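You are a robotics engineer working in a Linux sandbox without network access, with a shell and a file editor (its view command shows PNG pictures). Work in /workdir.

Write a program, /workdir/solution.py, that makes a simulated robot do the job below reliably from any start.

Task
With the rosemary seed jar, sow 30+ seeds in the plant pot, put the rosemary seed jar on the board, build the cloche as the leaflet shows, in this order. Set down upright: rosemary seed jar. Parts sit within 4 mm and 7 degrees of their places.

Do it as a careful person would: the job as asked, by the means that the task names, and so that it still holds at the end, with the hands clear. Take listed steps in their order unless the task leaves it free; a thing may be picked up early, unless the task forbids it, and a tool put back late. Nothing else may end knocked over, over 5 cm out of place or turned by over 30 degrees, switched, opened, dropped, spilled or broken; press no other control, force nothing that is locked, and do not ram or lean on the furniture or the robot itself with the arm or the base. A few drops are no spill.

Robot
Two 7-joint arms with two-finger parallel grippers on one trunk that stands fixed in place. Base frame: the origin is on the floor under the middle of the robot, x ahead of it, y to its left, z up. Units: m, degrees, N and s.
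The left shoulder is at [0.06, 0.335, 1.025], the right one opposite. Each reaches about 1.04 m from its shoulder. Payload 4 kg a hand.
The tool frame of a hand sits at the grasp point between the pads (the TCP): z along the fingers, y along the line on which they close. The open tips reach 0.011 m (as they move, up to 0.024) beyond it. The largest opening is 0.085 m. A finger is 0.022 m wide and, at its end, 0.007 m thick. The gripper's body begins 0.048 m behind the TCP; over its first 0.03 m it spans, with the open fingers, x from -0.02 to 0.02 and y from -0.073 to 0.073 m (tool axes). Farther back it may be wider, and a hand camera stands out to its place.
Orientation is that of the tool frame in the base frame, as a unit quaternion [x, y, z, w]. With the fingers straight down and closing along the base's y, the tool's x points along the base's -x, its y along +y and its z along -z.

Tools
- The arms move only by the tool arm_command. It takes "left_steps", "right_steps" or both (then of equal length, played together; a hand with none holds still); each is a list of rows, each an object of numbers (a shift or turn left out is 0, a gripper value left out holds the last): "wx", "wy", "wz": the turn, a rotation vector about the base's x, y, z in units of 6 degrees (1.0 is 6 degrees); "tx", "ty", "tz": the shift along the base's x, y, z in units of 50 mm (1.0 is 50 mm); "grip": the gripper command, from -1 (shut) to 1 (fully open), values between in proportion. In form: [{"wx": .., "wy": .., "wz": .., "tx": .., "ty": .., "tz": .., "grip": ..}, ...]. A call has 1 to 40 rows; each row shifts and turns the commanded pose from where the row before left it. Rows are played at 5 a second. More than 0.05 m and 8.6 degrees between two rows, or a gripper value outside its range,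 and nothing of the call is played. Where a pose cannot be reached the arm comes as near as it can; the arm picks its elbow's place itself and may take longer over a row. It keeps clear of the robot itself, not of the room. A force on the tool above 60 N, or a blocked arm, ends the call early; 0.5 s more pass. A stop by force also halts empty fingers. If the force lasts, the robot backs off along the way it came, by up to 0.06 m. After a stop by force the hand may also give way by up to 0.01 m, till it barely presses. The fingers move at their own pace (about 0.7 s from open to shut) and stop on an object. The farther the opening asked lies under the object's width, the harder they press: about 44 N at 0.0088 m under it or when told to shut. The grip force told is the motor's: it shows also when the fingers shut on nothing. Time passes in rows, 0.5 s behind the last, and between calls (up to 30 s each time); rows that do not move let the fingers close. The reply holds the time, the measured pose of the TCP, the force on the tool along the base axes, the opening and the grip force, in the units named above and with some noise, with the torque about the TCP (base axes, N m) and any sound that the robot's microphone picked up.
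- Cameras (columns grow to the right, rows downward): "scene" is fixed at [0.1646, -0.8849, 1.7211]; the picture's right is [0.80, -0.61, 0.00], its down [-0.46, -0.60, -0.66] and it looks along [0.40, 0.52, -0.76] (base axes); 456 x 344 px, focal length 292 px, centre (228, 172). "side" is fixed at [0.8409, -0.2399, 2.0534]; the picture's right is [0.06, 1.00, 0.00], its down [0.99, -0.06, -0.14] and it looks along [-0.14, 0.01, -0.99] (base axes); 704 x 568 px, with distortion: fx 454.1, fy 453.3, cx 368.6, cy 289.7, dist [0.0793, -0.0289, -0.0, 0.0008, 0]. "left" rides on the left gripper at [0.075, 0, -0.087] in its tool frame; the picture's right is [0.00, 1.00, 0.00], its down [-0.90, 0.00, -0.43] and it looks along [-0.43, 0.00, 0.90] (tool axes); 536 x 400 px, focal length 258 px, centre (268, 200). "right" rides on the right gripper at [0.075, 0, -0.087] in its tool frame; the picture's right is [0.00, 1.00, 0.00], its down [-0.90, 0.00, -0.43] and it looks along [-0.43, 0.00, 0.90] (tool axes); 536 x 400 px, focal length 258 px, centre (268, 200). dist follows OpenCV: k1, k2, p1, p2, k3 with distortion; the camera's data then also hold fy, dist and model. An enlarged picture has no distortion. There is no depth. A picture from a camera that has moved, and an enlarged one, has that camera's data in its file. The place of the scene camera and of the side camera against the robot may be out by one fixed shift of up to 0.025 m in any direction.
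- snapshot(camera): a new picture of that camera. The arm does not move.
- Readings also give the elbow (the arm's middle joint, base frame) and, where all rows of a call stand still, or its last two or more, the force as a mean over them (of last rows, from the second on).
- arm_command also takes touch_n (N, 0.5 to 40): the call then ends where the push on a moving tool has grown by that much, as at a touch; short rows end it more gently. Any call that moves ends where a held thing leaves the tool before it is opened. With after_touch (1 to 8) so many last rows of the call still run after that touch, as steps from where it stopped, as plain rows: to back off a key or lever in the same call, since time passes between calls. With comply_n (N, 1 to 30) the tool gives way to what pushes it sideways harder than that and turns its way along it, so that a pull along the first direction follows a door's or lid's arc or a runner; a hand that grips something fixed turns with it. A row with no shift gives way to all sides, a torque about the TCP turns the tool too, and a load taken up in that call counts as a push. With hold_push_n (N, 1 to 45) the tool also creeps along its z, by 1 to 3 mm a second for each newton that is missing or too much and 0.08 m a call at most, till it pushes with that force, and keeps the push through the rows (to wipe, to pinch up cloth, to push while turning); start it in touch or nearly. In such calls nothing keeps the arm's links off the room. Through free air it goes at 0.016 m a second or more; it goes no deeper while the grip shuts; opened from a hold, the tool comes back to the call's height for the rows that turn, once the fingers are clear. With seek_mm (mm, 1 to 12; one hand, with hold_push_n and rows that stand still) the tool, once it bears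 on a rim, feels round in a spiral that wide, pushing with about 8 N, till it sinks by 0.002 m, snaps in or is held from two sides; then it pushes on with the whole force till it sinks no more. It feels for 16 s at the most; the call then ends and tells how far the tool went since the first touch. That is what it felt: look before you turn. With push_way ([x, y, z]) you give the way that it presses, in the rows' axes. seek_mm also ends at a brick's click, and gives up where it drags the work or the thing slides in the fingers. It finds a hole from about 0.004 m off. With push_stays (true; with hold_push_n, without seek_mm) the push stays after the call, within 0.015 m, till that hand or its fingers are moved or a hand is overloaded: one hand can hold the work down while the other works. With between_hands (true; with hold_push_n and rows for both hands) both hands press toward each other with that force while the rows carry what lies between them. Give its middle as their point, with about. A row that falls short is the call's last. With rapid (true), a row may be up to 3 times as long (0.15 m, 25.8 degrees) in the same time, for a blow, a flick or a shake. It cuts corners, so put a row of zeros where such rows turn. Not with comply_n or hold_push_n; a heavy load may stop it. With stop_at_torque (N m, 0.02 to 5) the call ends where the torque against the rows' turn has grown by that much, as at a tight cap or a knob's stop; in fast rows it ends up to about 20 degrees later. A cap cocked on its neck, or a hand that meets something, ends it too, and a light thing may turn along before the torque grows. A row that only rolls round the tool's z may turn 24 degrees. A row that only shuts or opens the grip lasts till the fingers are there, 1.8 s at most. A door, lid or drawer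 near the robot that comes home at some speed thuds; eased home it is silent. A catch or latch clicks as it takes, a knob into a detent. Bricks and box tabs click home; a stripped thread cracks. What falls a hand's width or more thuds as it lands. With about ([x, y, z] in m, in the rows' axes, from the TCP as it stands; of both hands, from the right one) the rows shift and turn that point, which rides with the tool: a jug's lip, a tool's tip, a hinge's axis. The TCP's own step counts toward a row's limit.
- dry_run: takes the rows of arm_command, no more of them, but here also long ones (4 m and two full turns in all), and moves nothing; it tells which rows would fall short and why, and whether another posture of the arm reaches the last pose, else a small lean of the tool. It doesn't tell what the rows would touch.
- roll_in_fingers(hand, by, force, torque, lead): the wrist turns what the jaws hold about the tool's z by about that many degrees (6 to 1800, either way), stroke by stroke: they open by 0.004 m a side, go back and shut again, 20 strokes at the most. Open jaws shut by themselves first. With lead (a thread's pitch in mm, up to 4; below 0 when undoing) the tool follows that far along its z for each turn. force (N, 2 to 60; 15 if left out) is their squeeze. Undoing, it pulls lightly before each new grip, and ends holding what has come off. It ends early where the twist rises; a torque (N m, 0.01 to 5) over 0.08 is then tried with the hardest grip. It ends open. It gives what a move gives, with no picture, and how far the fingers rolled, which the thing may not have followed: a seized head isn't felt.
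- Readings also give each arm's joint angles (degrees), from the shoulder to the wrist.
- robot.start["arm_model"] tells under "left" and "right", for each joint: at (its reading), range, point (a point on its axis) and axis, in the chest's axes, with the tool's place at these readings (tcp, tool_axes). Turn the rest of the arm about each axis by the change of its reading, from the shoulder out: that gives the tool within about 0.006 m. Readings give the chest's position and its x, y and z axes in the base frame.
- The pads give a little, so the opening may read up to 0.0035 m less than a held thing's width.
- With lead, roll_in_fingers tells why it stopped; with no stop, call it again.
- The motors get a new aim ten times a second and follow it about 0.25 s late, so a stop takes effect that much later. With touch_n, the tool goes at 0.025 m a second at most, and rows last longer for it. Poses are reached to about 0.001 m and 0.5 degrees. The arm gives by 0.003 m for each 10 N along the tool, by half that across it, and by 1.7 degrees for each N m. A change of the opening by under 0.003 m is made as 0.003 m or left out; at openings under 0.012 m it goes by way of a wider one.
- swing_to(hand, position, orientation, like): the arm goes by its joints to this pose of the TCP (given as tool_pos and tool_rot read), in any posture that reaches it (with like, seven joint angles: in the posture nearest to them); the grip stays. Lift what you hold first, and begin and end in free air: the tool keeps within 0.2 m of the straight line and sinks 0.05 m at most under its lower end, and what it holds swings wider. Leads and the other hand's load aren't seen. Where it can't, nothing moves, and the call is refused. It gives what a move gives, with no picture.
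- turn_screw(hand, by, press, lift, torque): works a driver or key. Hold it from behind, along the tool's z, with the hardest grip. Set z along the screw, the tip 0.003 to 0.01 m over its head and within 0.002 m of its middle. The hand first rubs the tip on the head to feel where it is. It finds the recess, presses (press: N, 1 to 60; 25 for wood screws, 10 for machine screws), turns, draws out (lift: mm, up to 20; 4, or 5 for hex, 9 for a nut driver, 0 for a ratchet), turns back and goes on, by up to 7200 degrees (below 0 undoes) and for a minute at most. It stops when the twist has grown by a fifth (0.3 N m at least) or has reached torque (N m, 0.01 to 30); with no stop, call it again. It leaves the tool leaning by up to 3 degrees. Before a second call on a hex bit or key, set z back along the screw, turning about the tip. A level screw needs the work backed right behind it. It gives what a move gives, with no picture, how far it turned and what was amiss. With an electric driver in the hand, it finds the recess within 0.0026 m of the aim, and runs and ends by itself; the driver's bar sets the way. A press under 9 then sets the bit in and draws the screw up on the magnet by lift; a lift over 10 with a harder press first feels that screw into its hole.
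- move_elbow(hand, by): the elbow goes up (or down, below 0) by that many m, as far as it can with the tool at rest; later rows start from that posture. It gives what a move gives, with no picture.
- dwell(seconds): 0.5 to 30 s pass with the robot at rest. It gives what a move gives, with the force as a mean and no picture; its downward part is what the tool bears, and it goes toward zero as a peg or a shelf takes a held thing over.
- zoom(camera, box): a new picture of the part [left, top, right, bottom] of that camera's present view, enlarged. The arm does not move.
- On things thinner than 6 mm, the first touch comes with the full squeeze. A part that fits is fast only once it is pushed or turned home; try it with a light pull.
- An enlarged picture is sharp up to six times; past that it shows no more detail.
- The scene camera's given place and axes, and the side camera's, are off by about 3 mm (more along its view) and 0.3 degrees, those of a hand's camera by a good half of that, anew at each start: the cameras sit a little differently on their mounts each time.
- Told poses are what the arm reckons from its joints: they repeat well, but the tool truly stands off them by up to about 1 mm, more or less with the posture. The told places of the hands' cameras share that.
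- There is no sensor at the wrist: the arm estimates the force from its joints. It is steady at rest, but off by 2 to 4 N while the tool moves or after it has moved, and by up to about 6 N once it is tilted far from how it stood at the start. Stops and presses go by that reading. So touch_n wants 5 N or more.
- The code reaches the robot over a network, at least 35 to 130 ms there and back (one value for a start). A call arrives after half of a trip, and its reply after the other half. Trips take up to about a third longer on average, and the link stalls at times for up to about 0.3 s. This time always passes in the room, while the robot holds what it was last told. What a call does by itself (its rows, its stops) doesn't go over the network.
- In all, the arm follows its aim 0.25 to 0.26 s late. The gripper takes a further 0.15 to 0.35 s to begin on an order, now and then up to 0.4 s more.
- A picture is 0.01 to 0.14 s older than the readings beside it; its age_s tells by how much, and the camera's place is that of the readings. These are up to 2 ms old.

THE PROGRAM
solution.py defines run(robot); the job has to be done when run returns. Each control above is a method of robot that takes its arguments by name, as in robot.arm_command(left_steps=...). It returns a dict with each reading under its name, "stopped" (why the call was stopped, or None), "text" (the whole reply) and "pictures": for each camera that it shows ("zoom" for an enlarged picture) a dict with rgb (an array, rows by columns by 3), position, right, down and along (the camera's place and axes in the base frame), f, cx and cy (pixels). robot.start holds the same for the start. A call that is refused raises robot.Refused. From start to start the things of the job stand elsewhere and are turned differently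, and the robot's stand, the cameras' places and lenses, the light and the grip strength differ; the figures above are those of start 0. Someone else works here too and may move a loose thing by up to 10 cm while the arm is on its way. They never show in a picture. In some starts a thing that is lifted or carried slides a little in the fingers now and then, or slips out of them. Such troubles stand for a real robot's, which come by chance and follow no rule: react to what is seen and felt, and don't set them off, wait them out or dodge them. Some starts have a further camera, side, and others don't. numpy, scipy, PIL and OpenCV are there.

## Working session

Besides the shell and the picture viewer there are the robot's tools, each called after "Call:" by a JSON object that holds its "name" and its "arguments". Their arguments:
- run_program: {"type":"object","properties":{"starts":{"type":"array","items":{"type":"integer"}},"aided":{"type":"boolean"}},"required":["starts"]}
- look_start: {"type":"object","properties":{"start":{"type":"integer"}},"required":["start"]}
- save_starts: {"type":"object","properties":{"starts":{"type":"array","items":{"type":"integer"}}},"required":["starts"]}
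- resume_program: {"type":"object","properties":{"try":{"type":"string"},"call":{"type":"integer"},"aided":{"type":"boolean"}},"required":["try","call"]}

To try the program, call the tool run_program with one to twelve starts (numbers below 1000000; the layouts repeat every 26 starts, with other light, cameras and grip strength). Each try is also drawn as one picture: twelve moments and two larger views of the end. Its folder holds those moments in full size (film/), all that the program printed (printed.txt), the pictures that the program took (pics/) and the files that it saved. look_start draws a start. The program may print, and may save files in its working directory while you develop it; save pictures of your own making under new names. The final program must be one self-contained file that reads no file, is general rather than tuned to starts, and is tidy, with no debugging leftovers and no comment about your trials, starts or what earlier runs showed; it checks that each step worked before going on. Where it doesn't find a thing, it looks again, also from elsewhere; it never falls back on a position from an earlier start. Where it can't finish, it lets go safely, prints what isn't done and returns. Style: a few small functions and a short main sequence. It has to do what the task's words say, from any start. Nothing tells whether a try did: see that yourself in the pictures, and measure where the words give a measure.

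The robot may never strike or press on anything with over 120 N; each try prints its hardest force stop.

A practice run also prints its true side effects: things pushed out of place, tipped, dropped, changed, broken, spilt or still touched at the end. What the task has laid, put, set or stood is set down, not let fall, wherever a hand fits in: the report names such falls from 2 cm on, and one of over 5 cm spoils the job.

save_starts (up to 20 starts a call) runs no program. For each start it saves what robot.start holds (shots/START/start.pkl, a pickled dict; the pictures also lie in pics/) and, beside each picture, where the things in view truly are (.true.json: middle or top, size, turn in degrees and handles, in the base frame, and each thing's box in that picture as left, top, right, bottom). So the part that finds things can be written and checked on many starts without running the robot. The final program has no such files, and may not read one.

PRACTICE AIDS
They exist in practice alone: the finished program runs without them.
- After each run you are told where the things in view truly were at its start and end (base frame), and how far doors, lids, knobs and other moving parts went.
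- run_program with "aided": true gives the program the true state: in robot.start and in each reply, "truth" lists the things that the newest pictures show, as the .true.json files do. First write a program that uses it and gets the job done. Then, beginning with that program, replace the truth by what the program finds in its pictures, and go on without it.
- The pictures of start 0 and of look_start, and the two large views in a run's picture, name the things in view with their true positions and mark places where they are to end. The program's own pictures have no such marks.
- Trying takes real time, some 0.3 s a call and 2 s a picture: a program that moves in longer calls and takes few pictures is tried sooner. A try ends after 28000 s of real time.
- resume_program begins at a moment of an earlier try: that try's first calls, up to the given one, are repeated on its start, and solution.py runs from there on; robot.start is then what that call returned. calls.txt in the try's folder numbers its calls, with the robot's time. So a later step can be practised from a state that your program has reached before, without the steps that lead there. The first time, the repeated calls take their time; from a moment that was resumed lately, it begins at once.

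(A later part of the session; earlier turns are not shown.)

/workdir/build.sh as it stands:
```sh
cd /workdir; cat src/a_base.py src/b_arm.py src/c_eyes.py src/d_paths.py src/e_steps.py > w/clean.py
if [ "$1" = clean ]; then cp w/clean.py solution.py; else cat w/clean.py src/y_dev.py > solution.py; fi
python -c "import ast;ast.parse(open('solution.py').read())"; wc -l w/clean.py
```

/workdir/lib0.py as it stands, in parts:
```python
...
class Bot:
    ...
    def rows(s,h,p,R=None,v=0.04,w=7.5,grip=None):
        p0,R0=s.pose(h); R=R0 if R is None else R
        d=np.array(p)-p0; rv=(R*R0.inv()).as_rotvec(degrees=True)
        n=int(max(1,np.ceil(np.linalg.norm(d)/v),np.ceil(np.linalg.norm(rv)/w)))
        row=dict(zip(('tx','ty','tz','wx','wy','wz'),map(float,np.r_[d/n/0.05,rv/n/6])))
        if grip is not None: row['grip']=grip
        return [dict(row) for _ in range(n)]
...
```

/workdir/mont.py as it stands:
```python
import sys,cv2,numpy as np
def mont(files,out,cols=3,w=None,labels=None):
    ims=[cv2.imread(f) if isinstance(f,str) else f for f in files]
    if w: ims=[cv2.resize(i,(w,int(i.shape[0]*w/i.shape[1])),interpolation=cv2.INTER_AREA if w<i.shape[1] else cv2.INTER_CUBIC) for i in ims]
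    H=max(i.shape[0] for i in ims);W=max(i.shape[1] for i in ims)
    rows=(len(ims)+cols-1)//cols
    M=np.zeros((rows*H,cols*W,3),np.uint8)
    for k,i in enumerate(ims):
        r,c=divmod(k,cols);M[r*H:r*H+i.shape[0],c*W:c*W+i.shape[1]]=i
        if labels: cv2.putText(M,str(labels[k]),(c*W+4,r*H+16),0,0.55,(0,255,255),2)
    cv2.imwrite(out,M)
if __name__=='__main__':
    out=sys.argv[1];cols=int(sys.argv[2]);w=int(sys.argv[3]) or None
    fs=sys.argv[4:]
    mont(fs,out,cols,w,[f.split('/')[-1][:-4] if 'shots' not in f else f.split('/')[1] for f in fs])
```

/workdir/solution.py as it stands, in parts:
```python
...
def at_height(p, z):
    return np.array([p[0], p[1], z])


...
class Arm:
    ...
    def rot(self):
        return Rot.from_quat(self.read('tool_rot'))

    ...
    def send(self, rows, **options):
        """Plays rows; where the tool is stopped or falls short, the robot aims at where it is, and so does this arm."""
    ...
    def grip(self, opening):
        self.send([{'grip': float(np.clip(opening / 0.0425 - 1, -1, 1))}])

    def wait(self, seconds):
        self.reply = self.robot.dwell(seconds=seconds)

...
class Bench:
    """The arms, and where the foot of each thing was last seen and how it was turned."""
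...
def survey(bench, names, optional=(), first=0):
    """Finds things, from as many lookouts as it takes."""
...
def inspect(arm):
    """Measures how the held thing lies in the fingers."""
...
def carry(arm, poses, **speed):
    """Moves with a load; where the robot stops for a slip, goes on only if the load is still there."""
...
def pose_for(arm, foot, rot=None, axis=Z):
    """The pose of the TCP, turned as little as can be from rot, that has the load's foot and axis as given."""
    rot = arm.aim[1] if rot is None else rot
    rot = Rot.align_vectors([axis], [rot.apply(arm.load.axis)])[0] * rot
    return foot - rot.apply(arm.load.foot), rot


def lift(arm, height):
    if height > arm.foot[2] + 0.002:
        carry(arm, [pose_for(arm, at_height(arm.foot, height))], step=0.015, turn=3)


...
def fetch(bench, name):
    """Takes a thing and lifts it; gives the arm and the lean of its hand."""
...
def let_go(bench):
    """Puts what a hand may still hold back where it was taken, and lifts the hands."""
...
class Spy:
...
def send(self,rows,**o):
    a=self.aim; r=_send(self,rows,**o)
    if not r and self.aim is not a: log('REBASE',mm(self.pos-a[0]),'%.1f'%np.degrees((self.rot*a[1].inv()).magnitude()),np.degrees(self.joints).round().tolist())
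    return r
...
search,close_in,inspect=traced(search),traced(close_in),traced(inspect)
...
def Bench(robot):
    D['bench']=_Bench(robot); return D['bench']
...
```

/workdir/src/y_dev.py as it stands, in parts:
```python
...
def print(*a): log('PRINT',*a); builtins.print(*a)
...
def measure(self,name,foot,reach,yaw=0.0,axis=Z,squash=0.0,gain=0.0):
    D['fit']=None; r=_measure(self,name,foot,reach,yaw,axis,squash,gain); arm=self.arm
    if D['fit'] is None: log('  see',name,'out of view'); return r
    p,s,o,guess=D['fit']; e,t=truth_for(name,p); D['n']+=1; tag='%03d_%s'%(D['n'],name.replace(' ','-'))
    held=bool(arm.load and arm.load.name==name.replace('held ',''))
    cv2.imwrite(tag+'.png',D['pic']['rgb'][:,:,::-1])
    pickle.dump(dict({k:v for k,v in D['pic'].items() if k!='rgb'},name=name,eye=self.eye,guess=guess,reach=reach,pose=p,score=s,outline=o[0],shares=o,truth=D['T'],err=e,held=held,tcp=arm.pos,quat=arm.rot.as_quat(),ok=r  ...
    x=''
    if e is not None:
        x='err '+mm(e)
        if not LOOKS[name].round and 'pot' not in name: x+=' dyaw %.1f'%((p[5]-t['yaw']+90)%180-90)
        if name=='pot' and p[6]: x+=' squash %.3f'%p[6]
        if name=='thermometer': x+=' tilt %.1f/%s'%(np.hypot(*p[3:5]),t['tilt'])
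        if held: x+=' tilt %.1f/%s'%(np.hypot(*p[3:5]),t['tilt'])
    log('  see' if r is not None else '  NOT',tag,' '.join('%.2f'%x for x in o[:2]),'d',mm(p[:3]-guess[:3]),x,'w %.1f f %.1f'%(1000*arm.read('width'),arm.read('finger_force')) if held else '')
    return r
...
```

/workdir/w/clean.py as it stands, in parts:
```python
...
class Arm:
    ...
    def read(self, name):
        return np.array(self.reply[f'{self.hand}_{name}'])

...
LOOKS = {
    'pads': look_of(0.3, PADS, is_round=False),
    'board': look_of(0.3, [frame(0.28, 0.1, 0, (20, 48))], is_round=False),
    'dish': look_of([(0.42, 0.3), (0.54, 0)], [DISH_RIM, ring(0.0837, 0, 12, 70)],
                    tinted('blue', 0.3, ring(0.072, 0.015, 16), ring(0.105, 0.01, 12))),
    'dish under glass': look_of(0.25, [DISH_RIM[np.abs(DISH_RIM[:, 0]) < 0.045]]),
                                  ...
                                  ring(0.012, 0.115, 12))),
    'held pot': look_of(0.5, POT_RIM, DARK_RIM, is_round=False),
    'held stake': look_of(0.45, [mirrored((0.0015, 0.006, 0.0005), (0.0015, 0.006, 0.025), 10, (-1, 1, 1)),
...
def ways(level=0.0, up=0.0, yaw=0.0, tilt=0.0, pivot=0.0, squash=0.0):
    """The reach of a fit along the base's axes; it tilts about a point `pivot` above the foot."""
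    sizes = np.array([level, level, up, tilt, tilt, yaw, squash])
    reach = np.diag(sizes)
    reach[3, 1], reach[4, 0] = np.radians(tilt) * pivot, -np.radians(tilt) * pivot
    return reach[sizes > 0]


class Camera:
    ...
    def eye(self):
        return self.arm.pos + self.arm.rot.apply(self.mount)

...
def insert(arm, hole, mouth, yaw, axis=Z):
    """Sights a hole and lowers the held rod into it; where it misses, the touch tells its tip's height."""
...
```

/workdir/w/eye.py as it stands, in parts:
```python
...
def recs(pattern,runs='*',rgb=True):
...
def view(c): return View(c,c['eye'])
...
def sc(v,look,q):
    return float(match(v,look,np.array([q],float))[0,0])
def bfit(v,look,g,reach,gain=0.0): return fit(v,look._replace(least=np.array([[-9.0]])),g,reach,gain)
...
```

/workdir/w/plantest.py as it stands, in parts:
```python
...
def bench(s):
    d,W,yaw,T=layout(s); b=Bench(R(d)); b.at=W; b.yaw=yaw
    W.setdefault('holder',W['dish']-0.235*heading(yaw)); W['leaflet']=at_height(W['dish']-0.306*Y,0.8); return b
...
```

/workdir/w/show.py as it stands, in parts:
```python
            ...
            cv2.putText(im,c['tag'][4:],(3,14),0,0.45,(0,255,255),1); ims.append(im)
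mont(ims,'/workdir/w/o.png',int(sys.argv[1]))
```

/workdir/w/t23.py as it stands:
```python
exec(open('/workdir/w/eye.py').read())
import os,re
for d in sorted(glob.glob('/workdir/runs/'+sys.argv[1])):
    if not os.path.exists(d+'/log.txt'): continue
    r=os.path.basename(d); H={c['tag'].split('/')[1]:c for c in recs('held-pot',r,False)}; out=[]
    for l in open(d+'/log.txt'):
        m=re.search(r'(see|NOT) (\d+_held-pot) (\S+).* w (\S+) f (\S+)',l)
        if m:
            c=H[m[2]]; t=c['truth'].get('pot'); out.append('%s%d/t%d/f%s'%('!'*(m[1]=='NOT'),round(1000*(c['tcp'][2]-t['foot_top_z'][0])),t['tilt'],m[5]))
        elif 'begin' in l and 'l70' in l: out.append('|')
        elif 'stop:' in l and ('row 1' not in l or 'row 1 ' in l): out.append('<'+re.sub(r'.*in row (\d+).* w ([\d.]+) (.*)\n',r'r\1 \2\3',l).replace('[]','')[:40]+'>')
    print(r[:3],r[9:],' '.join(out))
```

Call:
{"name": "run_program", "arguments": {"starts": [68,69,70,71], "aided": true}}

```text
start 68: the program ran to its end; ended at 108 s after 53 calls; force stops 0; side effects: none; picture: runs/036_start68/film.png
truly, at the start (base frame, m): rosemary seed jar middle [0.615, 0.3, 0.843], turned -86.0 degrees; plant pot middle [0.874, -0.203, 0.846], turned -116.0 degrees; board top [0.614, -0.087, 0.808], turned -94.0 degrees; cloche dish middle [0.614, -0.087, 0.826], turned -94.0 degrees; plant stake middle [0.583, 0.148, 0.869], turned -94.0 degrees; stem thermometer middle [0.676, 0.147, 0.869], turned -93.0 degrees; clear dome middle [0.602, -0.282, 0.901], turned -94.0 degrees; vent plug middle [0.673, 0.06, 0.82], turned -94.0 degrees; stake holder middle [0.628, 0.148, 0.823], turned -94.0 degrees; cloche board middle [0.614, -0.087, 0.804], turned -94.0 degrees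; wooden dibber middle [0.785, 0.251, 0.813], turned 82.0 degrees
truly, at the end (base frame, m): rosemary seed jar middle [0.615, 0.3, 0.843], turned -86.0 degrees; plant pot middle [0.878, -0.206, 0.846], turned -117.0 degrees; board top [0.614, -0.087, 0.808], turned -94.0 degrees; cloche dish middle [0.614, -0.087, 0.826], turned -94.0 degrees; plant stake middle [0.583, 0.148, 0.869], turned -94.0 degrees; stem thermometer middle [0.676, 0.147, 0.869], turned -93.0 degrees; clear dome middle [0.602, -0.282, 0.901], turned -94.0 degrees; vent plug middle [0.673, 0.06, 0.82], turned -94.0 degrees; mister nozzle middle [0.888, -0.488, 0.974], turned to 90.0 degrees (shut 0.0, open 90.0); plant label middle [0.795, -0.35, 0.804], turned -80.0 degrees; mister trigger middle [0.888, -0.496, 0.933], turned to -0.0 degrees (shut 0.0, open 20.0); cloche board middle [0.614, -0.087, 0.804], turned -94.0 degrees; spray head middle [0.888, -0.534, 0.896], turned -90.0 degrees
truly, parts that move: mister nozzle turns from 0 (shut) to 90 (open) degrees: 90 at the start, 90 to 90 on the way, 90 at the end; mister trigger turns from 0 (shut) to 20 (open) degrees: -0 at the start, -0 to -0 on the way, -0 at the end; label drawer slides from 0 (shut) to 300 (open) mm: 0 at the start, 0 to 0 on the way, 0 at the end
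variant tip /036_start68

start 69: the program ran to its end; ended at 105 s after 52 calls; force stops 0; side effects: none; picture: runs/036_start69/film.png
truly, at the start (base frame, m): rosemary seed jar middle [0.626, 0.253, 0.843], turned -86.0 degrees; plant pot middle [0.791, -0.174, 0.846], turned 148.0 degrees; board top [0.562, -0.096, 0.808], turned -91.0 degrees; cloche dish middle [0.562, -0.096, 0.826], turned -91.0 degrees; plant stake middle [0.522, 0.137, 0.869], turned -91.0 degrees; stem thermometer middle [0.615, 0.14, 0.869], turned -91.0 degrees; clear dome middle [0.557, -0.291, 0.901], turned -91.0 degrees; vent plug middle [0.615, 0.052, 0.82], turned -91.0 degrees; cloche board middle [0.562, -0.096, 0.804], turned -91.0 degrees; stake holder middle [0.567, 0.139, 0.823], turned -91.0 degrees
truly, at the end (base frame, m): rosemary seed jar middle [0.626, 0.253, 0.843], turned -86.0 degrees; plant pot middle [0.791, -0.176, 0.846], turned 150.0 degrees; board top [0.562, -0.096, 0.808], turned -91.0 degrees; cloche dish middle [0.562, -0.096, 0.826], turned -91.0 degrees; plant stake middle [0.522, 0.137, 0.869], turned -91.0 degrees; stem thermometer middle [0.615, 0.14, 0.869], turned -91.0 degrees; clear dome middle [0.557, -0.291, 0.901], turned -91.0 degrees; vent plug middle [0.615, 0.052, 0.82], turned -91.0 degrees; cloche board middle [0.562, -0.096, 0.804], turned -91.0 degrees; plant label middle [0.745, -0.4, 0.804], turned -80.0 degrees
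truly, parts that move: label drawer slides from 0 (shut) to 300 (open) mm: 0 at the start, 0 to 0 on the way, 0 at the end; mister nozzle turns from 0 (shut) to 90 (open) degrees: 90 at the start, 90 to 90 on the way, 90 at the end; mister trigger turns from 0 (shut) to 20 (open) degrees: -0 at the start, -0 to -0 on the way, -0 at the end
variant tip+wait /036_start69

start 70: the program ran to its end; ended at 119 s after 56 calls; force stops 0; side effects: none; picture: runs/036_start70/film.png
truly, at the start (base frame, m): rosemary seed jar middle [0.706, 0.379, 0.843], turned -95.0 degrees; plant pot middle [0.898, 0.094, 0.846], turned 78.0 degrees; board top [0.66, 0.016, 0.808], turned -90.0 degrees; cloche dish middle [0.66, 0.016, 0.826], turned -90.0 degrees; plant stake middle [0.615, 0.249, 0.869], turned -90.0 degrees; stem thermometer middle [0.708, 0.254, 0.869], turned -90.0 degrees; clear dome middle [0.66, -0.179, 0.901], turned -90.0 degrees; vent plug middle [0.71, 0.166, 0.82], turned -90.0 degrees; cloche leaflet middle [0.682, -0.563, 0.933], turned -91.0 degrees; stake holder middle [0.66, 0.251, 0.823], turned -90.0 degrees
truly, at the end (base frame, m): rosemary seed jar middle [0.706, 0.379, 0.843], turned -95.0 degrees; plant pot middle [0.902, 0.093, 0.846], turned 78.0 degrees; board top [0.66, 0.016, 0.808], turned -90.0 degrees; cloche dish middle [0.66, 0.016, 0.826], turned -90.0 degrees; plant stake middle [0.615, 0.249, 0.869], turned -90.0 degrees; stem thermometer middle [0.708, 0.254, 0.869], turned -90.0 degrees; clear dome middle [0.66, -0.179, 0.901], turned -90.0 degrees; vent plug middle [0.71, 0.166, 0.82], turned -90.0 degrees; cloche board middle [0.66, 0.016, 0.804], turned -90.0 degrees; stake holder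 middle [0.66, 0.251, 0.823], turned -90.0 degrees; wooden dibber middle [0.835, 0.351, 0.813], turned 82.0 degrees; teaspoon middle [0.96, 0.275, 0.81], turned 7.0 degrees
truly, parts that move: label drawer slides from 0 (shut) to 300 (open) mm: 0 at the start, 0 to 0 on the way, 0 at the end
variant tip+slow /036_start70

start 71: the program ran to its end; ended at 89 s after 49 calls; force stops 0; side effects: spilled 3 ml or g; something was spilt; picture: runs/036_start71/film.png
truly, at the start (base frame, m): rosemary seed jar middle [0.648, 0.411, 0.843], turned -83.0 degrees; plant pot middle [0.89, -0.119, 0.846], turned 83.0 degrees; board top [0.623, 0.007, 0.808], turned -92.0 degrees; cloche dish middle [0.623, 0.007, 0.826], turned -92.0 degrees; plant stake middle [0.584, 0.241, 0.869], turned -92.0 degrees; stem thermometer middle [0.677, 0.243, 0.869], turned -91.0 degrees; clear dome middle [0.618, -0.188, 0.901], turned -92.0 degrees; vent plug middle [0.677, 0.156, 0.82], turned -92.0 degrees; cloche leaflet middle [0.611, -0.59, 0.933], turned -87.0 degrees; stake holder middle [0.629, 0.242, 0.823], turned -92.0 degrees
truly, at the end (base frame, m): rosemary seed jar middle [0.648, 0.411, 0.843], turned -83.0 degrees; plant pot middle [0.889, -0.119, 0.846], turned 82.0 degrees; board top [0.623, 0.007, 0.808], turned -92.0 degrees; cloche dish middle [0.623, 0.007, 0.826], turned -92.0 degrees; plant stake middle [0.584, 0.241, 0.869], turned -92.0 degrees; stem thermometer middle [0.677, 0.243, 0.869], turned -91.0 degrees; clear dome middle [0.618, -0.188, 0.901], turned -92.0 degrees; vent plug middle [0.677, 0.156, 0.82], turned -92.0 degrees; mister nozzle middle [0.888, -0.388, 0.974], turned to 90.0 degrees (shut 0.0, open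 90.0); mister trigger middle [0.888, -0.396, 0.933], turned to -0.0 degrees (shut 0.0, open 20.0); plant label middle [0.795, -0.25, 0.804], turned -80.0 degrees; spray head middle [0.888, -0.434, 0.896], turned -90.0 degrees; cloche board middle [0.623, 0.007, 0.804], turned -92.0 degrees; watering can middle [1.09, -0.31, 0.897], turned 180.0 degrees
truly, parts that move: mister nozzle turns from 0 (shut) to 90 (open) degrees: 90 at the start, 90 to 90 on the way, 90 at the end; mister trigger turns from 0 (shut) to 20 (open) degrees: -0 at the start, -0 to -0 on the way, -0 at the end; label drawer slides from 0 (shut) to 300 (open) mm: 0 at the start, 0 to 0 on the way, 0 at the end
variant squeeze /036_start71
```

```bash
cd /workdir; python w/t23.py '036*'; grep held-pot runs/036_start71/log.txt | cut -c1-150; cat > w/t27.py <<'EOF'
exec(open('/workdir/w/eye.py').read())
for r in sys.argv[1:]:
    for c in recs('held-pot',r,False):
        g=c['guess'].copy(); c['rgb']=cv2.imread('/workdir/runs/'+c['tag'].replace('_s','_start',1)+'.png')[:,:,::-1]
        p=bfit(view(c),LOOKS['held pot'],c['pose'],ways(0.003,0.003,tilt=2,pivot=0.082,squash=0.05))
        print(c['tag'],'squash %.3f'%p[6],'%.2f'%sc(view(c),LOOKS['held pot'],p))
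EOF
python w/t27.py 036_start71 036_start68 035_start79 034_start81 030_start71 034_start76; ls runs/036_start71/film; sed -n 30,49p runs/036_start71/calls.txt | tr '\n' ';'; python - <<'EOF'
import cv2,glob,numpy as np,sys
sys.path.insert(0,'/workdir'); from mont import mont
ims=[]
for f in sorted(glob.glob(f'/workdir/runs/036_start71/film/*'))[6:]:
    c=cv2.imread(f); h,w=c.shape[:2]
    c=cv2.resize(c[int(h*.25):int(h*.8),int(w*.35):int(w*.9)],None,fx=1.5,fy=1.5,interpolation=cv2.INTER_CUBIC); cv2.putText(c,f[-10:],(3,14),0,0.5,(0,255,255),1); ims.append(c)
mont(ims,'/workdir/w/o.png',3)
EOF
```

```text
036 68 | <r1 0.0773> 51/t1/f0.8 59/t6/f1.7 57/t3/f1.2 60/t6/f1.3 55/t1/f1.5
036 69 | <r1 0.0744> 49/t1/f1.4 57/t6/f1.1 54/t3/f1.7 56/t4/f1.1 53/t2/f0.8
036 70 | 46/t0/f3.1 46/t0/f3.5 47/t0/f3.3 47/t1/f2.7 46/t1/f3.0
036 71 | 48/t0/f4.5 49/t1/f9.8 51/t2/f10.5 51/t2/f10.5 54/t3/f10.8
   52 c32   see 016_held-pot 0.71 1.00 d [1.6 -1.4 -0.8] err [2.1 -1.8 0.7] tilt 1.1/0 w 77.6 f 4.5
   56 c36   see 017_held-pot 0.69 1.00 d [3.9 -1.5 -1.9] err [3.8 -1.8 -0.0] tilt 3.6/1 w 76.0 f 9.8
   63 c38   see 018_held-pot 0.72 1.00 d [3.4 -2.5 -1.9] err [2.8 -1.8 0.4] tilt 4.6/2 w 76.4 f 10.5
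   63 c39   see 019_held-pot 0.70 1.00 d [0.7 -0.3 -0.2] err [4.1 -1.9 0.2] tilt 5.1/2 w 76.4 f 10.5
   70 c41   see 020_held-pot 0.72 1.00 d [0.3 -0.4 -0.0] err [3.4 -2.5 1.5] tilt 0.8/3 w 76.0 f 10.8
036_s71/016_held-pot squash 0.066 0.71
036_s71/017_held-pot squash 0.069 0.71
036_s71/018_held-pot squash 0.075 0.73
036_s71/019_held-pot squash 0.058 0.70
036_s71/020_held-pot squash 0.058 0.72
036_s68/016_held-pot squash 0.057 0.73
036_s68/017_held-pot squash 0.083 0.79
036_s68/018_held-pot squash 0.057 0.68
036_s68/019_held-pot squash 0.062 0.66
036_s68/020_held-pot squash 0.062 0.79
035_s79/030_held-pot squash 0.110 0.43
035_s79/031_held-pot squash 0.053 0.77
035_s79/032_held-pot squash 0.057 0.77
035_s79/039_held-pot squash 0.064 0.78
035_s79/040_held-pot squash 0.060 0.78
034_s81/030_held-pot squash 0.073 0.76
034_s81/031_held-pot squash 0.090 0.75
034_s81/038_held-pot squash 0.060 0.70
034_s81/039_held-pot squash 0.070 0.71
030_s71/016_held-pot squash 0.094 0.73
030_s71/017_held-pot squash 0.059 0.72
030_s71/026_held-pot squash 0.069 0.69
030_s71/027_held-pot squash 0.039 0.73
030_s71/036_held-pot squash 0.052 0.73
030_s71/037_held-pot squash 0.075 0.79
030_s71/038_held-pot squash 0.063 0.75
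030_s71/039_held-pot squash 0.070 0.73
034_s76/030_held-pot squash 0.052 0.80
034_s76/031_held-pot squash 0.059 0.80
034_s76/032_held-pot squash 0.066 0.81
034_s76/039_held-pot squash 0.076 0.80
034_s76/040_held-pot squash 0.072 0.79
00_0s.png
01_14s.png
02_19s.png
03_30s.png
04_35s.png
05_41s.png
06_47s.png
07_54s.png
08_63s.png
09_80s.png
10_85s.png
11_89s.png
30 50.3 s dwell;31 51.7 s arm_command;32 51.8 s zoom;33 53.8 s arm_command;34 55.1 s arm_command;35 56.5 s dwell;36 56.6 s zoom;37 62.8 s arm_command;38 63.0 s zoom;39 63.7 s zoom;40 69.9 s arm_command;41 70.0 s zoom;42 71.6 s arm_command;43 72.6 s arm_command;44 73.8 s arm_command;45 79.7 s arm_command;46 81.2 s arm_command;47 82.6 s arm_command;48 85.4 s arm_command;49 88.9 s arm_command;
```

View /workdir/w/o.png

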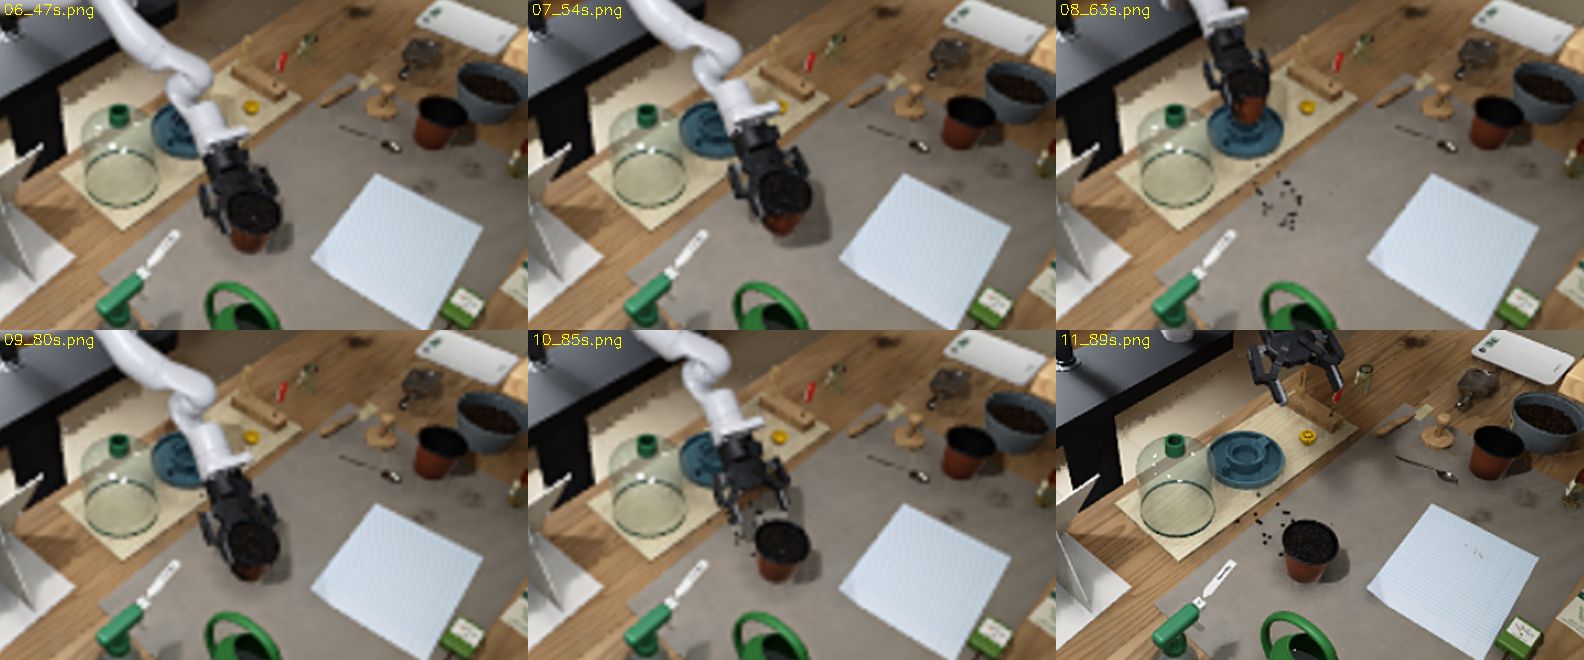

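```bash
cd /workdir; cat > w/x6.py <<'EOF'

# ======================= pot spill trial
import os
def run(robot):
    robot=Spy(robot); bench=Bench(robot); k=int(os.getcwd().split('start')[-1])%4
    survey(bench,['dish','board','stake','dome','plug','jar','pot'])
    arm,lean=fetch(bench,'pot'); home=arm.foot; far=at_height(bench.at['dish'],home[2]+0.005)
    arm.grip(0.0735); arm.wait(0.8)
    if k==1: arm.wait(8)
    for goal in (far,home):
        inspect(arm)
        carry(arm,[pose_for(arm,goal)],step=[0.018,0.018,0.005,0.005][k],turn=3); inspect(arm)
    let_go(bench); builtins.print('variant',['usual','wait','slow','slow'][k])
EOF
sh build.sh; cat w/x6.py >> solution.py
```

```text
1146 w/clean.py
```

Call:
{"name": "run_program", "arguments": {"starts": [70,71,72,73,74,75,77,80]}}

```text
start 70: the program ran to its end; ended at 116 s after 54 calls; force stops 0; side effects: none; picture: runs/037_start70/film.png
truly, at the start (base frame, m): rosemary seed jar middle [0.706, 0.379, 0.843], turned -95.0 degrees; plant pot middle [0.898, 0.094, 0.846], turned 78.0 degrees; board top [0.66, 0.016, 0.808], turned -90.0 degrees; cloche dish middle [0.66, 0.016, 0.826], turned -90.0 degrees; plant stake middle [0.615, 0.249, 0.869], turned -90.0 degrees; stem thermometer middle [0.708, 0.254, 0.869], turned -90.0 degrees; clear dome middle [0.66, -0.179, 0.901], turned -90.0 degrees; vent plug middle [0.71, 0.166, 0.82], turned -90.0 degrees; cloche leaflet middle [0.682, -0.563, 0.933], turned -91.0 degrees; stake holder middle [0.66, 0.251, 0.823], turned -90.0 degrees
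truly, at the end (base frame, m): rosemary seed jar middle [0.706, 0.379, 0.843], turned -95.0 degrees; plant pot middle [0.896, 0.094, 0.846], turned 78.0 degrees; board top [0.66, 0.016, 0.808], turned -90.0 degrees; cloche dish middle [0.66, 0.016, 0.826], turned -90.0 degrees; plant stake middle [0.615, 0.249, 0.869], turned -90.0 degrees; stem thermometer middle [0.708, 0.254, 0.869], turned -90.0 degrees; clear dome middle [0.66, -0.179, 0.901], turned -90.0 degrees; vent plug middle [0.71, 0.166, 0.82], turned -90.0 degrees; cloche board middle [0.66, 0.016, 0.804], turned -90.0 degrees; stake holder middle [0.66, 0.251, 0.823], turned -90.0 degrees; wooden dibber middle [0.835, 0.351, 0.813], turned 82.0 degrees; teaspoon middle [0.96, 0.275, 0.81], turned 7.0 degrees
truly, parts that move: label drawer slides from 0 (shut) to 300 (open) mm: 0 at the start, 0 to 0 on the way, 0 at the end
variant slow

start 71: the program ran to its end; ended at 118 s after 53 calls; force stops 0; side effects: none; picture: runs/037_start71/film.png
truly, at the start (base frame, m): rosemary seed jar middle [0.648, 0.411, 0.843], turned -83.0 degrees; plant pot middle [0.89, -0.119, 0.846], turned 83.0 degrees; board top [0.623, 0.007, 0.808], turned -92.0 degrees; cloche dish middle [0.623, 0.007, 0.826], turned -92.0 degrees; plant stake middle [0.584, 0.241, 0.869], turned -92.0 degrees; stem thermometer middle [0.677, 0.243, 0.869], turned -91.0 degrees; clear dome middle [0.618, -0.188, 0.901], turned -92.0 degrees; vent plug middle [0.677, 0.156, 0.82], turned -92.0 degrees; cloche leaflet middle [0.611, -0.59, 0.933], turned -87.0 degrees; stake holder middle [0.629, 0.242, 0.823], turned -92.0 degrees
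truly, at the end (base frame, m): rosemary seed jar middle [0.648, 0.411, 0.843], turned -83.0 degrees; plant pot middle [0.889, -0.118, 0.846], turned 83.0 degrees; board top [0.623, 0.007, 0.808], turned -92.0 degrees; cloche dish middle [0.623, 0.007, 0.826], turned -92.0 degrees; plant stake middle [0.584, 0.241, 0.869], turned -92.0 degrees; stem thermometer middle [0.677, 0.243, 0.869], turned -91.0 degrees; clear dome middle [0.618, -0.188, 0.901], turned -92.0 degrees; vent plug middle [0.677, 0.156, 0.82], turned -92.0 degrees; mister nozzle middle [0.888, -0.388, 0.974], turned to 90.0 degrees (shut 0.0, open 90.0); mister trigger middle [0.888, -0.396, 0.933], turned to -0.0 degrees (shut 0.0, open 20.0); plant label middle [0.795, -0.25, 0.804], turned -80.0 degrees; spray head middle [0.888, -0.434, 0.896], turned -90.0 degrees; cloche board middle [0.623, 0.007, 0.804], turned -92.0 degrees; watering can middle [1.09, -0.31, 0.897], turned 180.0 degrees
truly, parts that move: mister nozzle turns from 0 (shut) to 90 (open) degrees: 90 at the start, 90 to 90 on the way, 90 at the end; mister trigger turns from 0 (shut) to 20 (open) degrees: -0 at the start, -0 to -0 on the way, -0 at the end; label drawer slides from 0 (shut) to 300 (open) mm: 0 at the start, 0 to 0 on the way, 0 at the end
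variant slow

start 72: the program ran to its end; ended at 84 s after 50 calls; force stops 0; side effects: none; picture: runs/037_start72/film.png
truly, at the start (base frame, m): rosemary seed jar middle [0.666, 0.416, 0.843], turned -79.0 degrees; plant pot middle [0.909, 0.007, 0.846], turned 99.0 degrees; board top [0.665, 0.063, 0.808], turned -86.0 degrees; cloche dish middle [0.665, 0.063, 0.826], turned -86.0 degrees; plant stake middle [0.605, 0.292, 0.869], turned -86.0 degrees; stem thermometer middle [0.697, 0.303, 0.869], turned -86.0 degrees; clear dome middle [0.678, -0.131, 0.901], turned -86.0 degrees; vent plug middle [0.705, 0.216, 0.82], turned -86.0 degrees; stake holder middle [0.65, 0.298, 0.823], turned -86.0 degrees
truly, at the end (base frame, m): rosemary seed jar middle [0.666, 0.416, 0.843], turned -79.0 degrees; plant pot middle [0.91, 0.007, 0.846], turned 98.0 degrees; board top [0.665, 0.063, 0.808], turned -86.0 degrees; cloche dish middle [0.665, 0.063, 0.826], turned -86.0 degrees; plant stake middle [0.605, 0.292, 0.869], turned -86.0 degrees; stem thermometer middle [0.697, 0.303, 0.869], turned -86.0 degrees; clear dome middle [0.678, -0.131, 0.901], turned -86.0 degrees; vent plug middle [0.705, 0.216, 0.82], turned -86.0 degrees; cloche board middle [0.665, 0.063, 0.804], turned -86.0 degrees; teaspoon middle [0.96, 0.275, 0.81], turned 7.0 degrees; wooden dibber middle [0.835, 0.351, 0.813], turned 82.0 degrees
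truly, parts that move: label drawer slides from 0 (shut) to 300 (open) mm: 0 at the start, 0 to 0 on the way, 0 at the end
variant usual

start 73: the program ran to its end; ended at 97 s after 50 calls; force stops 0; side effects: none; picture: runs/037_start73/film.png
truly, at the start (base frame, m): rosemary seed jar middle [0.651, 0.405, 0.843], turned -90.0 degrees; plant pot middle [0.882, -0.076, 0.846], turned -137.0 degrees; board top [0.617, 0.039, 0.808], turned 87.0 degrees; cloche dish middle [0.617, 0.039, 0.826], turned 87.0 degrees; plant stake middle [0.65, -0.2, 0.869], turned 87.0 degrees; stem thermometer middle [0.563, -0.196, 0.869], turned 87.0 degrees; clear dome middle [0.626, 0.234, 0.901], turned 87.0 degrees; vent plug middle [0.56, -0.108, 0.82], turned 87.0 degrees; stake holder middle [0.606, -0.195, 0.823], turned 87.0 degrees; cloche board middle [0.617, 0.039, 0.804], turned 87.0 degrees
truly, at the end (base frame, m): rosemary seed jar middle [0.651, 0.405, 0.843], turned -90.0 degrees; plant pot middle [0.884, -0.077, 0.846], turned -138.0 degrees; board top [0.617, 0.039, 0.808], turned 87.0 degrees; cloche dish middle [0.617, 0.039, 0.826], turned 87.0 degrees; plant stake middle [0.65, -0.2, 0.869], turned 87.0 degrees; stem thermometer middle [0.563, -0.196, 0.869], turned 87.0 degrees; clear dome middle [0.626, 0.234, 0.901], turned 87.0 degrees; vent plug middle [0.56, -0.108, 0.82], turned 87.0 degrees; mister nozzle middle [0.888, -0.388, 0.974], turned to 90.0 degrees (shut 0.0, open 90.0); plant label middle [0.795, -0.25, 0.804], turned -80.0 degrees; mister trigger middle [0.888, -0.396, 0.933], turned to -0.0 degrees (shut 0.0, open 20.0); stake holder middle [0.606, -0.195, 0.823], turned 87.0 degrees; cloche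 board middle [0.617, 0.039, 0.804], turned 87.0 degrees; spray head middle [0.888, -0.434, 0.896], turned -90.0 degrees
truly, parts that move: mister nozzle turns from 0 (shut) to 90 (open) degrees: 90 at the start, 90 to 90 on the way, 90 at the end; mister trigger turns from 0 (shut) to 20 (open) degrees: -0 at the start, -0 to -0 on the way, -0 at the end; label drawer slides from 0 (shut) to 300 (open) mm: 0 at the start, 0 to 0 on the way, 0 at the end
variant wait

start 74: the program ran to its end; ended at 122 s after 55 calls; force stops 0; side effects: none; picture: runs/037_start74/film.png
truly, at the start (base frame, m): rosemary seed jar middle [0.585, 0.297, 0.843], turned -85.0 degrees; plant pot middle [0.781, -0.086, 0.846], turned -79.0 degrees; board top [0.56, -0.089, 0.808], turned -88.0 degrees; cloche dish middle [0.56, -0.089, 0.826], turned -88.0 degrees; plant stake middle [0.506, 0.142, 0.869], turned -88.0 degrees; stem thermometer middle [0.599, 0.151, 0.869], turned -88.0 degrees; clear dome middle [0.567, -0.283, 0.901], turned -88.0 degrees; vent plug middle [0.604, 0.063, 0.82], turned -88.0 degrees; stake holder middle [0.551, 0.146, 0.823], turned -88.0 degrees; cloche board middle [0.56, -0.089, 0.804], turned -88.0 degrees
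truly, at the end (base frame, m): rosemary seed jar middle [0.585, 0.297, 0.843], turned -85.0 degrees; plant pot middle [0.778, -0.089, 0.846], turned -80.0 degrees; board top [0.56, -0.089, 0.808], turned -88.0 degrees; cloche dish middle [0.56, -0.089, 0.826], turned -88.0 degrees; plant stake middle [0.506, 0.142, 0.869], turned -88.0 degrees; stem thermometer middle [0.599, 0.151, 0.869], turned -88.0 degrees; clear dome middle [0.567, -0.283, 0.901], turned -88.0 degrees; vent plug middle [0.604, 0.063, 0.82], turned -88.0 degrees; cloche board middle [0.56, -0.089, 0.804], turned -88.0 degrees; stake holder middle [0.551, 0.146, 0.823], turned -88.0 degrees
truly, parts that move: label drawer slides from 0 (shut) to 300 (open) mm: 0 at the start, 0 to 0 on the way, 0 at the end
variant slow

start 75: the program ran to its end; ended at 110 s after 51 calls; force stops 0; side effects: none; picture: runs/037_start75/film.png
truly, at the start (base frame, m): rosemary seed jar middle [0.661, 0.225, 0.843], turned -88.0 degrees; plant pot middle [0.828, -0.019, 0.846], turned -112.0 degrees; board top [0.609, -0.117, 0.808], turned -91.0 degrees; cloche dish middle [0.609, -0.117, 0.826], turned -91.0 degrees; plant stake middle [0.567, 0.117, 0.869], turned -91.0 degrees; stem thermometer middle [0.66, 0.12, 0.869], turned -91.0 degrees; clear dome middle [0.606, -0.312, 0.901], turned -91.0 degrees; vent plug middle [0.661, 0.033, 0.82], turned -91.0 degrees; cloche board middle [0.609, -0.117, 0.804], turned -91.0 degrees; stake holder middle [0.613, 0.118, 0.823], turned -91.0 degrees
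truly, at the end (base frame, m): rosemary seed jar middle [0.661, 0.225, 0.843], turned -88.0 degrees; plant pot middle [0.83, -0.016, 0.846], turned -113.0 degrees; board top [0.609, -0.117, 0.808], turned -91.0 degrees; cloche dish middle [0.609, -0.117, 0.826], turned -91.0 degrees; plant stake middle [0.567, 0.117, 0.869], turned -91.0 degrees; stem thermometer middle [0.66, 0.12, 0.869], turned -91.0 degrees; clear dome middle [0.606, -0.312, 0.901], turned -91.0 degrees; vent plug middle [0.661, 0.033, 0.82], turned -91.0 degrees; stake holder middle [0.613, 0.118, 0.823], turned -91.0 degrees; cloche board middle [0.609, -0.117, 0.804], turned -91.0 degrees; wooden dibber middle [0.785, 0.201, 0.813], turned 82.0 degrees; teaspoon middle [0.91, 0.125, 0.81], turned 7.0 degrees; soil tamper middle [0.875, 0.23, 0.839], turned -90.0 degrees
truly, parts that move: label drawer slides from 0 (shut) to 300 (open) mm: 0 at the start, 0 to 0 on the way, 0 at the end
variant slow

start 77: the program ran to its end; ended at 92 s after 50 calls; force stops 0; side effects: none; picture: runs/037_start77/film.png
truly, at the start (base frame, m): rosemary seed jar middle [0.733, 0.283, 0.843], turned -94.0 degrees; plant pot middle [0.899, -0.053, 0.846], turned 93.0 degrees; board top [0.653, -0.102, 0.808], turned 95.0 degrees; cloche dish middle [0.653, -0.102, 0.826], turned 95.0 degrees; plant stake middle [0.716, -0.335, 0.869], turned 95.0 degrees; stem thermometer middle [0.629, -0.343, 0.869], turned 94.0 degrees; clear dome middle [0.637, 0.092, 0.901], turned 95.0 degrees; vent plug middle [0.615, -0.256, 0.82], turned 95.0 degrees
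truly, at the end (base frame, m): rosemary seed jar middle [0.733, 0.283, 0.843], turned -94.0 degrees; plant pot middle [0.899, -0.053, 0.846], turned 93.0 degrees; board top [0.653, -0.102, 0.808], turned 95.0 degrees; cloche dish middle [0.653, -0.102, 0.826], turned 95.0 degrees; plant stake middle [0.716, -0.335, 0.869], turned 95.0 degrees; stem thermometer middle [0.629, -0.343, 0.869], turned 94.0 degrees; clear dome middle [0.637, 0.092, 0.901], turned 95.0 degrees; vent plug middle [0.615, -0.256, 0.82], turned 95.0 degrees; cloche board middle [0.653, -0.102, 0.804], turned 95.0 degrees; stake holder middle [0.671, -0.336, 0.823], turned 95.0 degrees; teaspoon middle [0.96, 0.125, 0.81], turned 7.0 degrees; wooden dibber middle [0.835, 0.201, 0.813], turned 82.0 degrees
truly, parts that move: label drawer slides from 0 (shut) to 300 (open) mm: 0 at the start, 0 to 0 on the way, 0 at the end
variant wait

start 80: the program ran to its end; ended at 93 s after 50 calls; force stops 0; side effects: none; picture: runs/037_start80/film.png
truly, at the start (base frame, m): rosemary seed jar middle [0.68, 0.309, 0.843], turned -92.0 degrees; plant pot middle [0.893, -0.04, 0.846], turned 154.0 degrees; board top [0.665, -0.085, 0.81], turned 95.0 degrees; cloche dish middle [0.665, -0.085, 0.828], turned 95.0 degrees; plant stake middle [0.729, -0.318, 0.872], turned 95.0 degrees; stem thermometer middle [0.637, -0.325, 0.871], turned 95.0 degrees; clear dome middle [0.647, 0.109, 0.903], turned 95.0 degrees; vent plug middle [0.628, -0.239, 0.822], turned 95.0 degrees; cloche board middle [0.665, -0.085, 0.806], turned 95.0 degrees; stake holder middle [0.685, -0.319, 0.825], turned 95.0 degrees
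truly, at the end (base frame, m): rosemary seed jar middle [0.68, 0.309, 0.843], turned -92.0 degrees; plant pot middle [0.892, -0.04, 0.846], turned 153.0 degrees; board top [0.665, -0.085, 0.81], turned 95.0 degrees; cloche dish middle [0.665, -0.085, 0.828], turned 95.0 degrees; plant stake middle [0.729, -0.318, 0.872], turned 95.0 degrees; stem thermometer middle [0.637, -0.325, 0.871], turned 95.0 degrees; clear dome middle [0.647, 0.109, 0.903], turned 95.0 degrees; vent plug middle [0.628, -0.239, 0.822], turned 95.0 degrees; cloche board middle [0.665, -0.085, 0.806], turned 95.0 degrees; mister nozzle middle [0.888, -0.438, 0.974], turned to 90.0 degrees (shut 0.0, open 90.0); plant label middle [0.796, -0.299, 0.804], turned -82.0 degrees; mister trigger middle [0.888, -0.446, 0.933], turned to -0.0 degrees (shut 0.0, open 20.0); stake holder middle [0.685, -0.319, 0.825], turned 95.0 degrees; spray head middle [0.888, -0.484, 0.896], turned -90.0 degrees
truly, parts that move: mister nozzle turns from 0 (shut) to 90 (open) degrees: 90 at the start, 90 to 90 on the way, 90 at the end; mister trigger turns from 0 (shut) to 20 (open) degrees: -0 at the start, -0 to -0 on the way, -0 at the end; label drawer slides from 0 (shut) to 300 (open) mm: 0 at the start, 0 to 0 on the way, 0 at the end
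variant usual
```

```bash
cd /workdir; for s in 70 71 72 73 74 75 77 80; do echo $s $(grep held-pot runs/037_start$s/log.txt | sed -E 's/.*d \[[^ ]+ [^ ]+ ([^]]+)\].*/\1/' | tr '\n' ' '); done; python - <<'EOF'
import cv2,glob,numpy as np,sys
sys.path.insert(0,'/workdir'); from mont import mont
ims=[]
for r in ['036_start71','037_start71','037_start72','037_start80']:
    fs=sorted(glob.glob(f'/workdir/runs/{r}/0*pot.png'))[-6:]
    for f in [fs[0],fs[1],fs[2],fs[3]]:
        c=cv2.imread(f); c=(255*(c/255)**0.55).astype(np.uint8); h,w=c.shape[:2]
        c=cv2.resize(c[int(h*.15):int(h*.98),int(w*.12):int(w*.88)],(400,326),interpolation=cv2.INTER_AREA); cv2.putText(c,f[14:],(3,14),0,0.45,(0,255,255),1); ims.append(c)
mont(ims,'/workdir/w/o.png',4)
EOF
```

```text
70 -0.6 -2.2 -0.0 -0.0 -0.1
71 -0.6 -1.6 0.1 0.0 -0.2
72 -1.2 -1.7 -0.1 0.0 0.1
73 -0.3 -1.7 0.0 0.1 -0.2
74 -0.5 -0.0 -2.9 -0.0 0.1 -0.1
75 -0.9 -2.3 -0.1 0.0 -0.0
77 -1.0 -2.0 0.1 -0.1 0.1
80 -0.3 -2.6 -0.1 -0.0 -0.1
```

View /workdir/w/o.png

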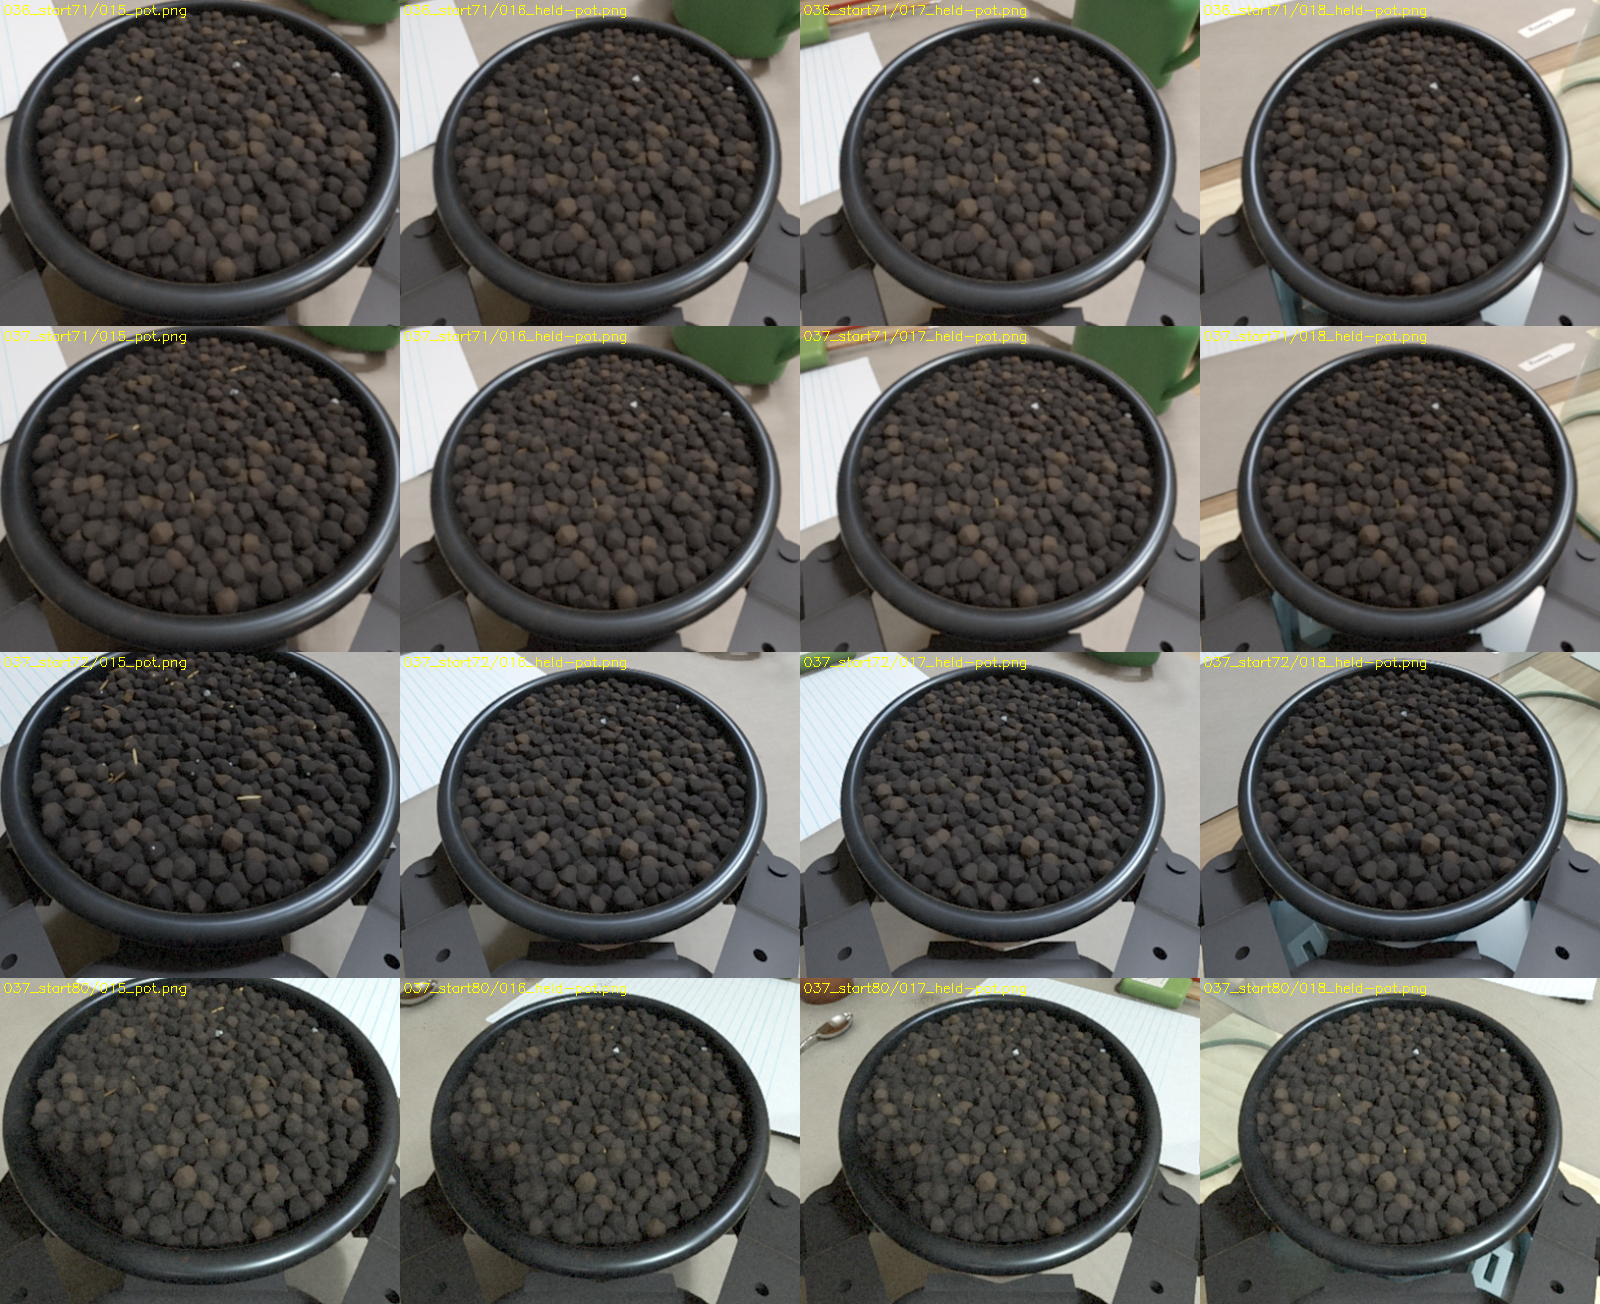

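```bash
cd /workdir; cat > w/x6.py <<'EOF'

# ======================= pot spill trial
import os
def run(robot):
    robot=Spy(robot); bench=Bench(robot); k=int(os.getcwd().split('start')[-1])%4
    survey(bench,['dish','board','stake','dome','plug','jar','pot'])
    arm,lean=fetch(bench,'pot'); home=arm.foot; far=at_height(bench.at['dish'],home[2]+0.015); lift(arm,far[2]); home=arm.foot
    step=[0.018,0.005][k%2]
    for goal in (far,home):
        sh=goal-arm.foot; n=2+int(1.5*np.linalg.norm(sh)/step); t=np.linspace(0,1,n); side=arm.rot.apply(Y)
        ang=np.diff(5*np.sin(2*np.pi*round(n/10)*t))*(k<2); rows=[]
        for i,d in enumerate(np.diff(t*t*(3-2*t))):
            r=dict(zip(('tx','ty','tz','wx','wy','wz'),np.r_[d*sh/0.05,ang[i]*side/6].tolist()))
            if k>=2: r['grip']=(0.0735 if (i//5)%2==0 else 0.0767)/0.0425-1
            rows.append(r)
        arm.aim=arm.aim[0]+sh,arm.aim[1]; arm.send(rows); inspect(arm)
    let_go(bench); builtins.print('variant',['rock fast','rock slow','knead fast','knead slow'][k])
EOF
sh build.sh; cat w/x6.py >> solution.py
```

```text
1146 w/clean.py
```

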